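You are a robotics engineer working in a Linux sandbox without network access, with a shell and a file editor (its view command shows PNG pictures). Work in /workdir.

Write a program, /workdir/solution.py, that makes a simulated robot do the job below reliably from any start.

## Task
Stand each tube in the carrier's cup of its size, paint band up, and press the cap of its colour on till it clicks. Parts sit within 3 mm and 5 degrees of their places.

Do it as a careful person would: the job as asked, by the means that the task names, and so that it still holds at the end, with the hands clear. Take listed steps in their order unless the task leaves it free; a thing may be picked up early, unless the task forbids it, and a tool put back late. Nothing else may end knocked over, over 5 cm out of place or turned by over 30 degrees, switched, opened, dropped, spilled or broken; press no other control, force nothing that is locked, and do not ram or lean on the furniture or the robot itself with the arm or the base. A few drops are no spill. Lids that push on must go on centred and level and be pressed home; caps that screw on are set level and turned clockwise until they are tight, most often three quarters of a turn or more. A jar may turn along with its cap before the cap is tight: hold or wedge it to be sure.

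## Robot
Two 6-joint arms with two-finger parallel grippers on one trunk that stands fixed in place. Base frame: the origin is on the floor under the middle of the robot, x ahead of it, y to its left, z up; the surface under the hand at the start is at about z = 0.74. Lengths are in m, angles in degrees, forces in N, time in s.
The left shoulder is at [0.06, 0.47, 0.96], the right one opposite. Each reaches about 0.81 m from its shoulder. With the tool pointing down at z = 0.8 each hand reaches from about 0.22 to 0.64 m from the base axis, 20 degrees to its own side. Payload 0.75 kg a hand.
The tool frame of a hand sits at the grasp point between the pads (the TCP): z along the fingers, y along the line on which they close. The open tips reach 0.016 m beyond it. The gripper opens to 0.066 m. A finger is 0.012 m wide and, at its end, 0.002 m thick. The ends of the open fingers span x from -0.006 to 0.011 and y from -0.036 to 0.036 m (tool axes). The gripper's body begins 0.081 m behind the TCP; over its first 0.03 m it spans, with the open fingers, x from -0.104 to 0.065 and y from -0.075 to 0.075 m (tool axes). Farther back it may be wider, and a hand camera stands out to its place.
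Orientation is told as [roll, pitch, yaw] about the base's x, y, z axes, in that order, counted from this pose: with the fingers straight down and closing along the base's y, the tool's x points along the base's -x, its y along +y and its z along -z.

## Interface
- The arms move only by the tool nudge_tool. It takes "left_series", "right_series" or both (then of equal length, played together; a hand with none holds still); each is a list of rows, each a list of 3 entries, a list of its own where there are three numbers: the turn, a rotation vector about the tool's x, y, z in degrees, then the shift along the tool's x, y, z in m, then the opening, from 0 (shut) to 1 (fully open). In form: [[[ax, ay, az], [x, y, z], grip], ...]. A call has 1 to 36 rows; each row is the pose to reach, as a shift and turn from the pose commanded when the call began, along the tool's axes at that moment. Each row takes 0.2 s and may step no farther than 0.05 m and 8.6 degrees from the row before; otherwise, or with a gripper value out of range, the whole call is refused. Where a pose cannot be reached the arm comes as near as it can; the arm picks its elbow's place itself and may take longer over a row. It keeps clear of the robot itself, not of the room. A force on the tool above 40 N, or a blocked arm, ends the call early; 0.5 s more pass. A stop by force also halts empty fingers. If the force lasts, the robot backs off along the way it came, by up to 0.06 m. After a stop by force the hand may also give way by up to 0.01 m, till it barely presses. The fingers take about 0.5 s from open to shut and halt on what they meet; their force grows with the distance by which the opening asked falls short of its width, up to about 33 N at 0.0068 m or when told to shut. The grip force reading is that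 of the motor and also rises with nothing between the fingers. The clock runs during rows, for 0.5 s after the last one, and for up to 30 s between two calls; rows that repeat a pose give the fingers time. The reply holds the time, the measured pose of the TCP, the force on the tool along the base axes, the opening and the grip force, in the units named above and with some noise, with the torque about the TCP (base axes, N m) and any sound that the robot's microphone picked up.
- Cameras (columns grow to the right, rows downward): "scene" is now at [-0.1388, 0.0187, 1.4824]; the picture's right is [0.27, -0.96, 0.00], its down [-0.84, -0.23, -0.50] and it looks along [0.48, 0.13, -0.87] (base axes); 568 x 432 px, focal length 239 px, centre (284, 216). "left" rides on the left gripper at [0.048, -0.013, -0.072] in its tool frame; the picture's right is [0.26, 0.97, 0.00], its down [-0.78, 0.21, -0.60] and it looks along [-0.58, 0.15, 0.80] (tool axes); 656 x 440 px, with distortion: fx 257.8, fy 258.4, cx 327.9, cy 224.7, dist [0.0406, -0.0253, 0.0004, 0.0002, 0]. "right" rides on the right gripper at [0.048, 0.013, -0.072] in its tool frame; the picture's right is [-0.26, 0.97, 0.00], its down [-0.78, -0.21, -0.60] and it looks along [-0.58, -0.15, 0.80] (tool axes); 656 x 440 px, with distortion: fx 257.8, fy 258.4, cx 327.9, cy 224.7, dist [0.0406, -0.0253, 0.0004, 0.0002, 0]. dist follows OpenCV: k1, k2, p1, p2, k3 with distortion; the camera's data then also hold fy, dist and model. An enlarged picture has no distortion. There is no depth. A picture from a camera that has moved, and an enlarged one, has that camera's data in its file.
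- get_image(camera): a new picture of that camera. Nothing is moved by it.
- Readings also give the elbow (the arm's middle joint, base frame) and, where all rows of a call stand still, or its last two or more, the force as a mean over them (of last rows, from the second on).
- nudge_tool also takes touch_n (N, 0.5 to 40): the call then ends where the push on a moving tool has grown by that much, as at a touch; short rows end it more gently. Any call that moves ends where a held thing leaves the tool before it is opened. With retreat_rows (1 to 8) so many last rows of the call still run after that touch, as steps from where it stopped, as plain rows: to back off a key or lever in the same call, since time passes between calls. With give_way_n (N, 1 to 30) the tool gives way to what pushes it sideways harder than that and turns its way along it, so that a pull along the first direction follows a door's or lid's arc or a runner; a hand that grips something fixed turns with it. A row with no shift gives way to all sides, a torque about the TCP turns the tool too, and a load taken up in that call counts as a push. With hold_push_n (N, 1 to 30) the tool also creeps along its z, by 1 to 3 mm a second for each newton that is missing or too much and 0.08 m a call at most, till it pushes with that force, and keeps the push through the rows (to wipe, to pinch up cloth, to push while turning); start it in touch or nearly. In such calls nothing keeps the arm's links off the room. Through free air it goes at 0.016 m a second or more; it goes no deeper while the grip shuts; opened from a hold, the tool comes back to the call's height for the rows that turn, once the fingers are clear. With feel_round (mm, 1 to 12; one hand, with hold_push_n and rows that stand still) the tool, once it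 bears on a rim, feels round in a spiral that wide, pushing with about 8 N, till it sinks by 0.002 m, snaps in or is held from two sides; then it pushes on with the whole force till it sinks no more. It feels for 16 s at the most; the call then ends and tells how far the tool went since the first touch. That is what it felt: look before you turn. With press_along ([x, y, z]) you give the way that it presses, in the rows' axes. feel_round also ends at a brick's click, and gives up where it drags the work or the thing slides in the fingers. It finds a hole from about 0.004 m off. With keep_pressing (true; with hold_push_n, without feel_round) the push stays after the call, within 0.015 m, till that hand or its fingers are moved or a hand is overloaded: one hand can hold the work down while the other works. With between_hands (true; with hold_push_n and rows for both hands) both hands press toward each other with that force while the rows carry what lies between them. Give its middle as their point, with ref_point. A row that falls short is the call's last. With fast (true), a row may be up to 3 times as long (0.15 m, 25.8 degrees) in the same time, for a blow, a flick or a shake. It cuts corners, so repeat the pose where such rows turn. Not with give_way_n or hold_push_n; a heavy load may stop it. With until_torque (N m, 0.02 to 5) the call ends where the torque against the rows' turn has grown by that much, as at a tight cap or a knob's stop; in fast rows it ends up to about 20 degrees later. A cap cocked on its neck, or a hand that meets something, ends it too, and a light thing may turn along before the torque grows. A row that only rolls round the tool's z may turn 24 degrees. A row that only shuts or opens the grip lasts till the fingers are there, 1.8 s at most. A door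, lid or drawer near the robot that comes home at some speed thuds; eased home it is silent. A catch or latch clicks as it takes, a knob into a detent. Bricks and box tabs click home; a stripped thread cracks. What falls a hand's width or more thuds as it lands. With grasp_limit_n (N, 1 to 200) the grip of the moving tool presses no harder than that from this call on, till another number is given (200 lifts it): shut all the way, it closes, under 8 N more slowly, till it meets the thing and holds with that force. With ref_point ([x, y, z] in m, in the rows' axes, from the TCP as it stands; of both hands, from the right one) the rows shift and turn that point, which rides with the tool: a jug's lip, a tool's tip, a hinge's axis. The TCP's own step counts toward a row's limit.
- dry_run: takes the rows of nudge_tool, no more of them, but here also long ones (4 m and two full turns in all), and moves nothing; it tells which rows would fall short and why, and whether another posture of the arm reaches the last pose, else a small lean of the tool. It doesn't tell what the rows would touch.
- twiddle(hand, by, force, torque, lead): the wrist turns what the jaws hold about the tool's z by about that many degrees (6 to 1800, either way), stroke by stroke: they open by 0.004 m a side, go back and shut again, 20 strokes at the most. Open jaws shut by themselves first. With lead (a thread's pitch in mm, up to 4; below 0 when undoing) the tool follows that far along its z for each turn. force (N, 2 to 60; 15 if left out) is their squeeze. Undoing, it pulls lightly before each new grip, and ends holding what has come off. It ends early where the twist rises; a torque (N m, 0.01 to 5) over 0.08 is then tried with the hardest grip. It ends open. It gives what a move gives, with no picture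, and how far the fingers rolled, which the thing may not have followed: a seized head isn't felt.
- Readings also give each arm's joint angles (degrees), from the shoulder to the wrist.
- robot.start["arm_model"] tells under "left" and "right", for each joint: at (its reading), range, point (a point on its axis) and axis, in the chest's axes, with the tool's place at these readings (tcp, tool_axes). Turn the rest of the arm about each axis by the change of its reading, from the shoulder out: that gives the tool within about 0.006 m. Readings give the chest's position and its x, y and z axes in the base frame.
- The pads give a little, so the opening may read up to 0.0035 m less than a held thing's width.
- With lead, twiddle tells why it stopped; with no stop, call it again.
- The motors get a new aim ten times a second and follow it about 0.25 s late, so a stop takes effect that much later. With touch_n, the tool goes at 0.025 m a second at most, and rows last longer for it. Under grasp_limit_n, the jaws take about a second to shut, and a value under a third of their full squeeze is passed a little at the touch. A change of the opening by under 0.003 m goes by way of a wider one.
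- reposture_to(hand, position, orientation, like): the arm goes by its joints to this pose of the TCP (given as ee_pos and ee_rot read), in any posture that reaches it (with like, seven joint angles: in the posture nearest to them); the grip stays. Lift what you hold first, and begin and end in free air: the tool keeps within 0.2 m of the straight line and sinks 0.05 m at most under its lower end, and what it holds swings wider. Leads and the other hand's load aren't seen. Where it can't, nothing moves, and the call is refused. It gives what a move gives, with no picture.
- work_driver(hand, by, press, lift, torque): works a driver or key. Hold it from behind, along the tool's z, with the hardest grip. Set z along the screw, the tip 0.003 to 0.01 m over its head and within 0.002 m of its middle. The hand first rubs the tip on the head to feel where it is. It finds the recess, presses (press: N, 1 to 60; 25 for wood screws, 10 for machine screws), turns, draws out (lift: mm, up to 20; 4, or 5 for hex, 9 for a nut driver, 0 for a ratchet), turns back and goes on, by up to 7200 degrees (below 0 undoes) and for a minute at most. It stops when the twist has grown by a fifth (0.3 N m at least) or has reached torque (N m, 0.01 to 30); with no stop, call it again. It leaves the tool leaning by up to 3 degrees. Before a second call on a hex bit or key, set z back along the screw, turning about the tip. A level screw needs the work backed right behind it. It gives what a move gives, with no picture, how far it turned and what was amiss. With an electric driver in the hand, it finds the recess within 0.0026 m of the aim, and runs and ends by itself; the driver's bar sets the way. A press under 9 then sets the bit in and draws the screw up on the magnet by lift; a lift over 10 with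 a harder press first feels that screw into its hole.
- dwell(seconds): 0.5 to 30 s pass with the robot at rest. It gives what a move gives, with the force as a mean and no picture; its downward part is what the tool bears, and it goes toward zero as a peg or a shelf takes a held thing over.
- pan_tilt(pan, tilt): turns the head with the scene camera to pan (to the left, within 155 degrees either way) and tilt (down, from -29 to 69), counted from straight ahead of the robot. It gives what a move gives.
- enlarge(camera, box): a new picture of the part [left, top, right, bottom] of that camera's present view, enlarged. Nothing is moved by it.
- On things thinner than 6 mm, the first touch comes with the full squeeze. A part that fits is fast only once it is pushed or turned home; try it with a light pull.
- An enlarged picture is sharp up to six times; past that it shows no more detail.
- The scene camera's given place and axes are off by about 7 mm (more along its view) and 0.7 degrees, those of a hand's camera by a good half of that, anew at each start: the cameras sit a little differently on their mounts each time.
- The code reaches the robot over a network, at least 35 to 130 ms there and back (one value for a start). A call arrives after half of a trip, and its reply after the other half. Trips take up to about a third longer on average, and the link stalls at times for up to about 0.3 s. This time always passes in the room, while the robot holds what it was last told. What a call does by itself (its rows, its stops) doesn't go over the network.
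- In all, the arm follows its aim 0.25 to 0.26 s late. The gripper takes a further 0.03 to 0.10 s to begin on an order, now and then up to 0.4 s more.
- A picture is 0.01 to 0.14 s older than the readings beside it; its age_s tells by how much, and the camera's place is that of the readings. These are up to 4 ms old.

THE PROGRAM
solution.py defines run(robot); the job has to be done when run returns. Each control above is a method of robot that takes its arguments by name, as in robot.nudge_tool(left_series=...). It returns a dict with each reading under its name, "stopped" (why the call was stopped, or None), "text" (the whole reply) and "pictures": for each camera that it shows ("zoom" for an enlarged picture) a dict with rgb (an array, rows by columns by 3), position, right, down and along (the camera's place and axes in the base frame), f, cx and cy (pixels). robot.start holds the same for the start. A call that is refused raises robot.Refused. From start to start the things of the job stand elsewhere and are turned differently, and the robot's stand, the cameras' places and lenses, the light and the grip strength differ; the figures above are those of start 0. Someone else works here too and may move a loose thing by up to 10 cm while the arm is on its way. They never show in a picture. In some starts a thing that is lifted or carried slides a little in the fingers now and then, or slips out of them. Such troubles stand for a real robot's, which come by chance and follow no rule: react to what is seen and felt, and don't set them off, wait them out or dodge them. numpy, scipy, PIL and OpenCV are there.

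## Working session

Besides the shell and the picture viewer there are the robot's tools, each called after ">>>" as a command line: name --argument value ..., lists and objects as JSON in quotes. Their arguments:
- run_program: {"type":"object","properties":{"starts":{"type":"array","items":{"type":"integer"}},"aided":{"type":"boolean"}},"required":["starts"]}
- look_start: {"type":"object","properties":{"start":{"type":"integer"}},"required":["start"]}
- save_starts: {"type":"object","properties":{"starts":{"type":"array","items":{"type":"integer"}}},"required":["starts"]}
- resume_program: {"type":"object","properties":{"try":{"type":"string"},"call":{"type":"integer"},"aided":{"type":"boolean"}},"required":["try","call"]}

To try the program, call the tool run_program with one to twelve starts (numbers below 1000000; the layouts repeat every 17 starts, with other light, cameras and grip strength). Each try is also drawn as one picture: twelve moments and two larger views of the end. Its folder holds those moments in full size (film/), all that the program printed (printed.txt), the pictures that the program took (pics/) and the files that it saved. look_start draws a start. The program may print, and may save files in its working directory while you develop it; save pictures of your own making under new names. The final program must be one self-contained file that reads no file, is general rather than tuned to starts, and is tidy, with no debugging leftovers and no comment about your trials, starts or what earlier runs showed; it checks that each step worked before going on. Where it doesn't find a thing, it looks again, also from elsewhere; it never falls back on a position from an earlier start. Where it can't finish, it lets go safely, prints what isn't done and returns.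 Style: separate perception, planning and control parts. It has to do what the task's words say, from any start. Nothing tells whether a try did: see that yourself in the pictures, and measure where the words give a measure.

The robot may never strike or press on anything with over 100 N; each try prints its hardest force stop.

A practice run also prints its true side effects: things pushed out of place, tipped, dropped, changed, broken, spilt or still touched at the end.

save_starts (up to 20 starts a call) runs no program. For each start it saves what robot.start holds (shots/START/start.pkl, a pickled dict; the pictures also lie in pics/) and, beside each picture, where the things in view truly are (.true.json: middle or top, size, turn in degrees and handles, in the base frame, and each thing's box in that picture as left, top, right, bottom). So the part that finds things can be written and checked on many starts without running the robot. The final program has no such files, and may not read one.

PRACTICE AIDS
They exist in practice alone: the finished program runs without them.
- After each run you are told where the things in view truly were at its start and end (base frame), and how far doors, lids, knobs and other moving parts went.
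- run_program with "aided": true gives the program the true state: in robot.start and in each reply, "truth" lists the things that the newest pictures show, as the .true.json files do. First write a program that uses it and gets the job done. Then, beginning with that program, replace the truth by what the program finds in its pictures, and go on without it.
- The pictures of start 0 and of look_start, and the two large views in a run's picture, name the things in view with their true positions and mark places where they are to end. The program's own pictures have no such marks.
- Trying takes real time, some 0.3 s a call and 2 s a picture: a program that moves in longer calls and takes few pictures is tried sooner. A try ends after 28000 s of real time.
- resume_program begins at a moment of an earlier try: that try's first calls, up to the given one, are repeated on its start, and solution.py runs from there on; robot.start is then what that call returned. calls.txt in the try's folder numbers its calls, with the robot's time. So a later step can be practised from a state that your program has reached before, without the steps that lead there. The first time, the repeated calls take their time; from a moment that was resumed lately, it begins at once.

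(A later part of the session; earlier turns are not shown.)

View /workdir/dev/ends_all.png

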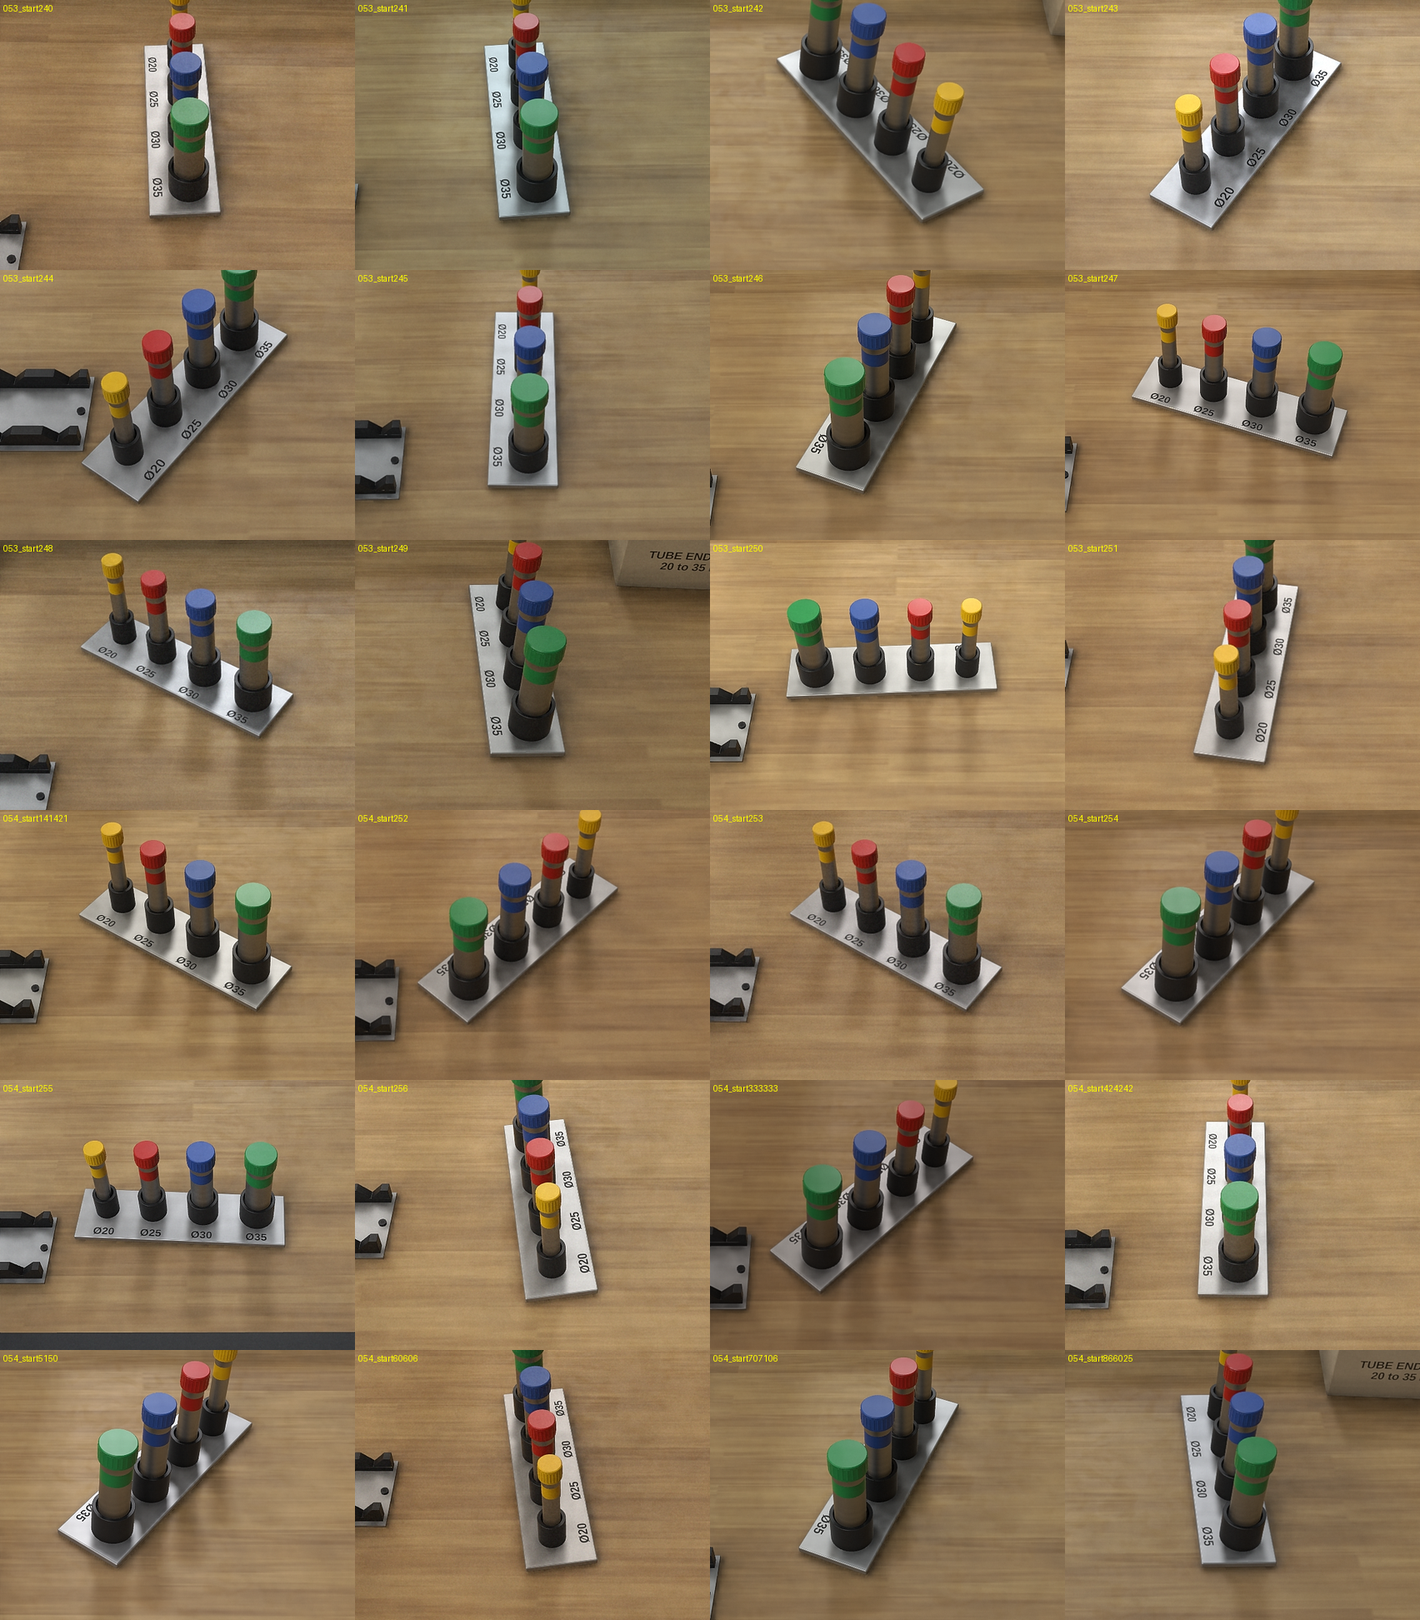

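View /workdir/dev/m.png

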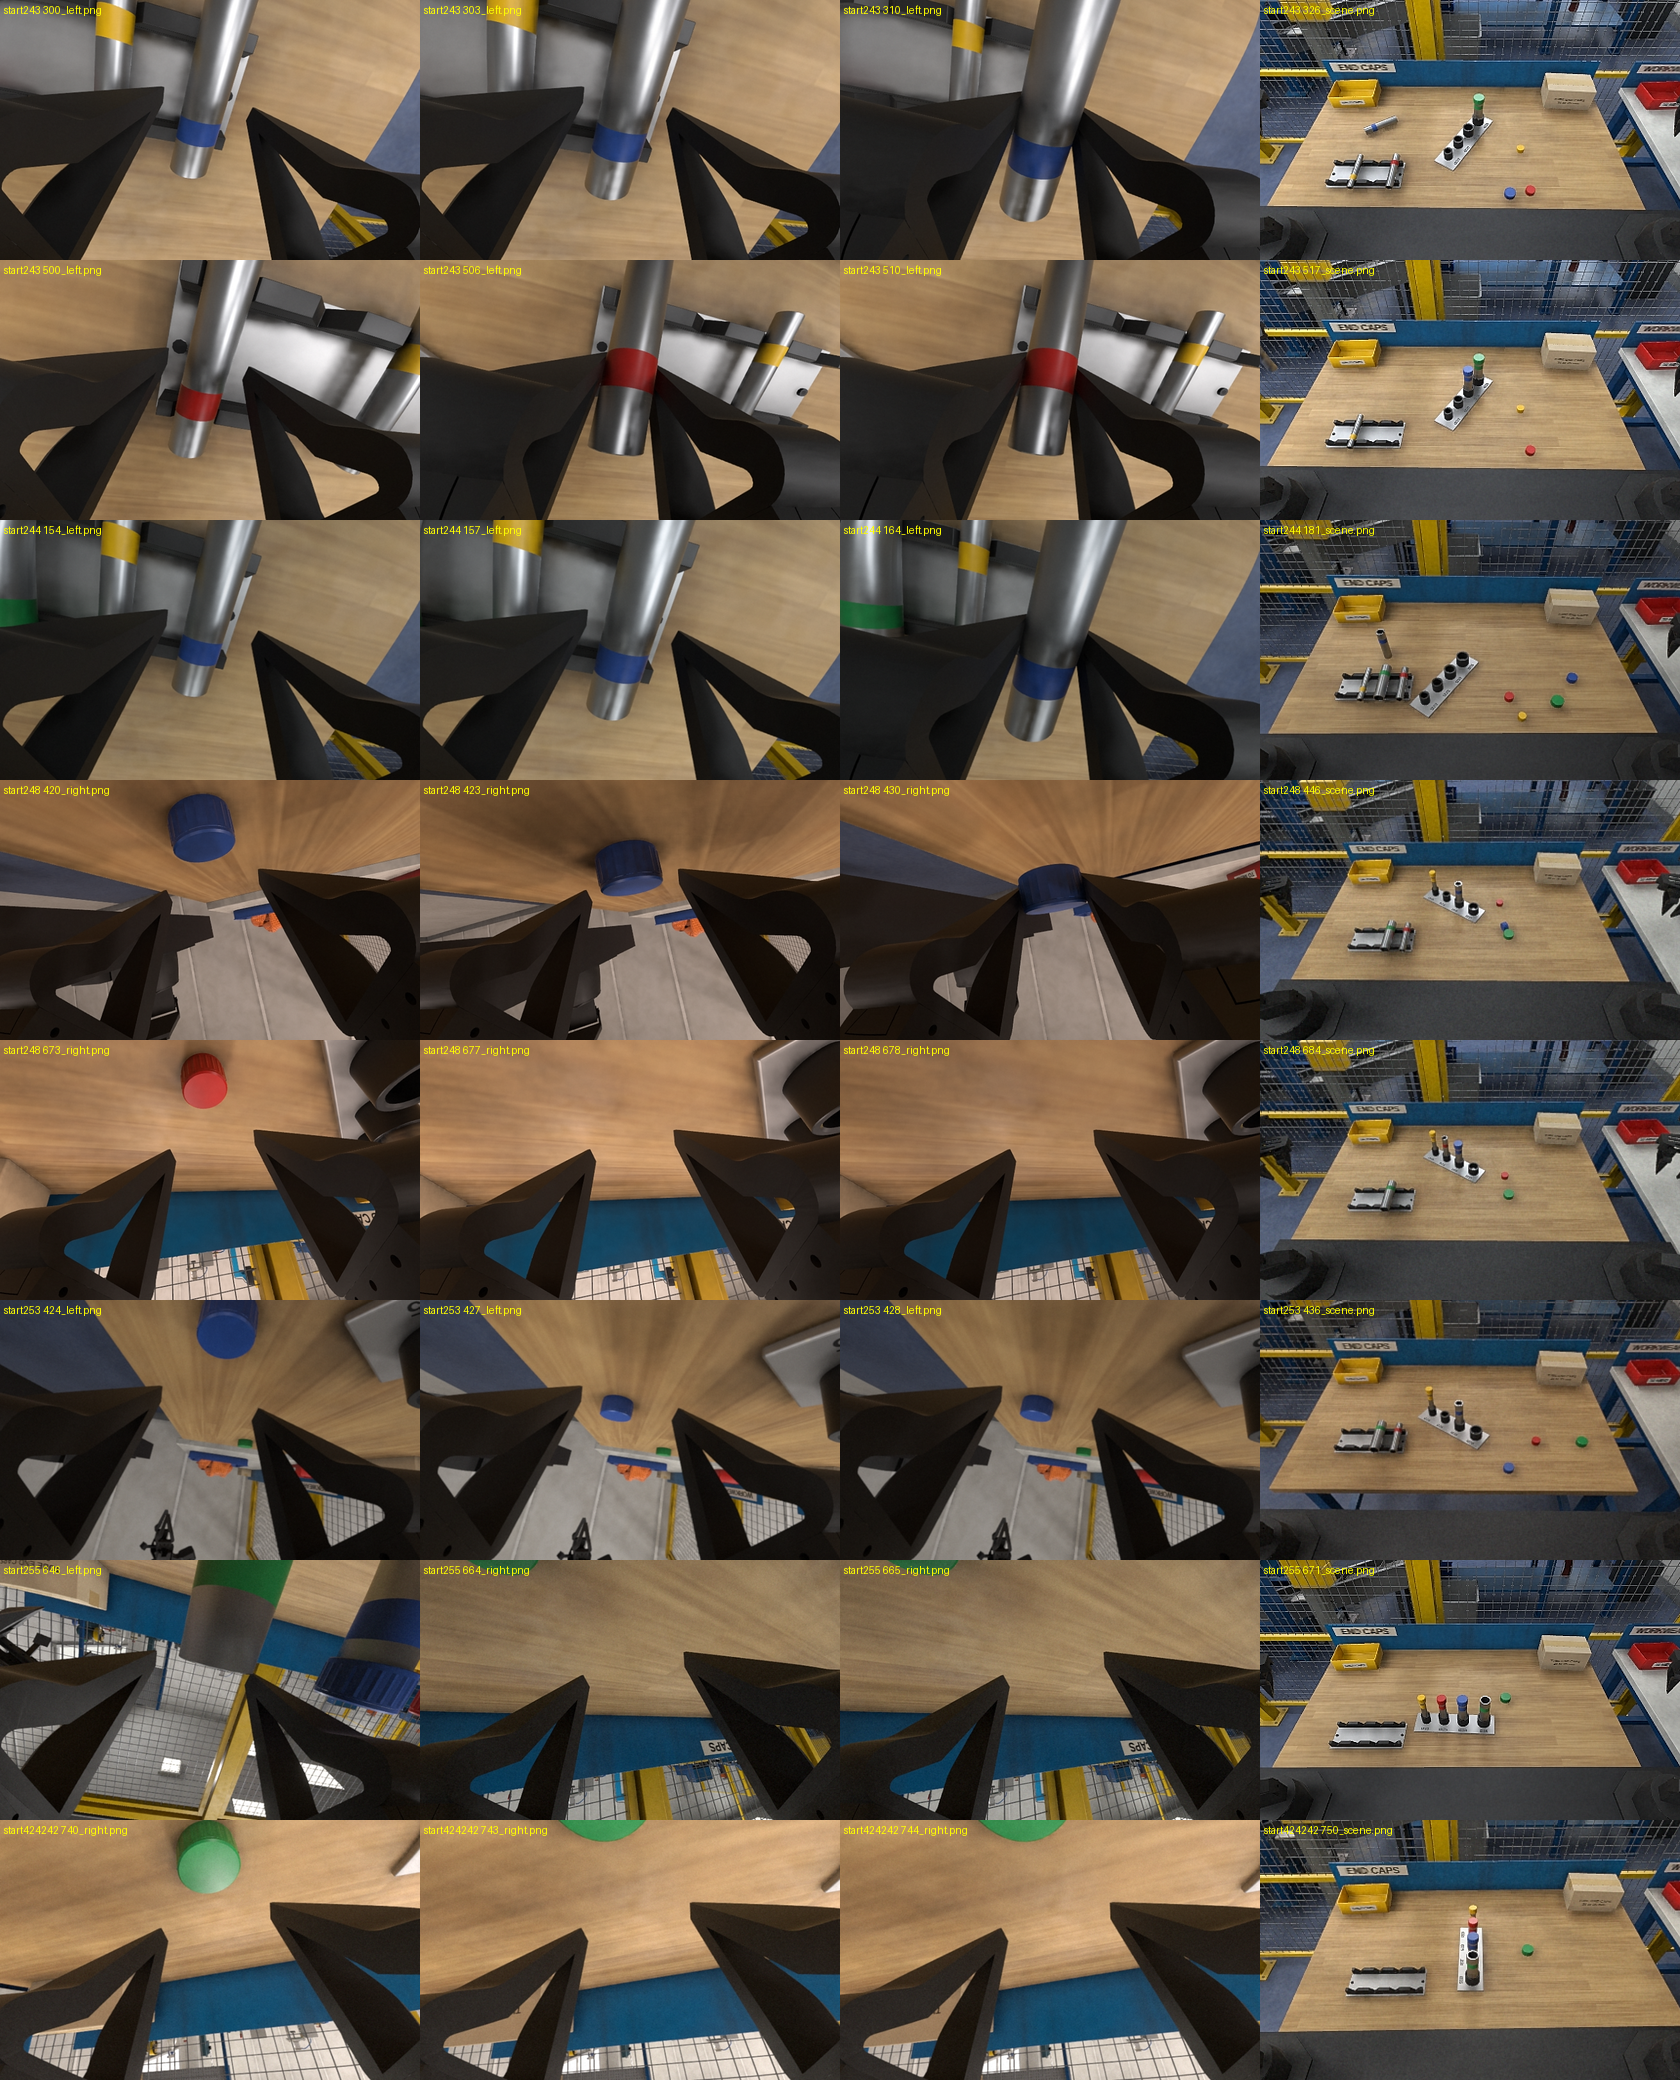

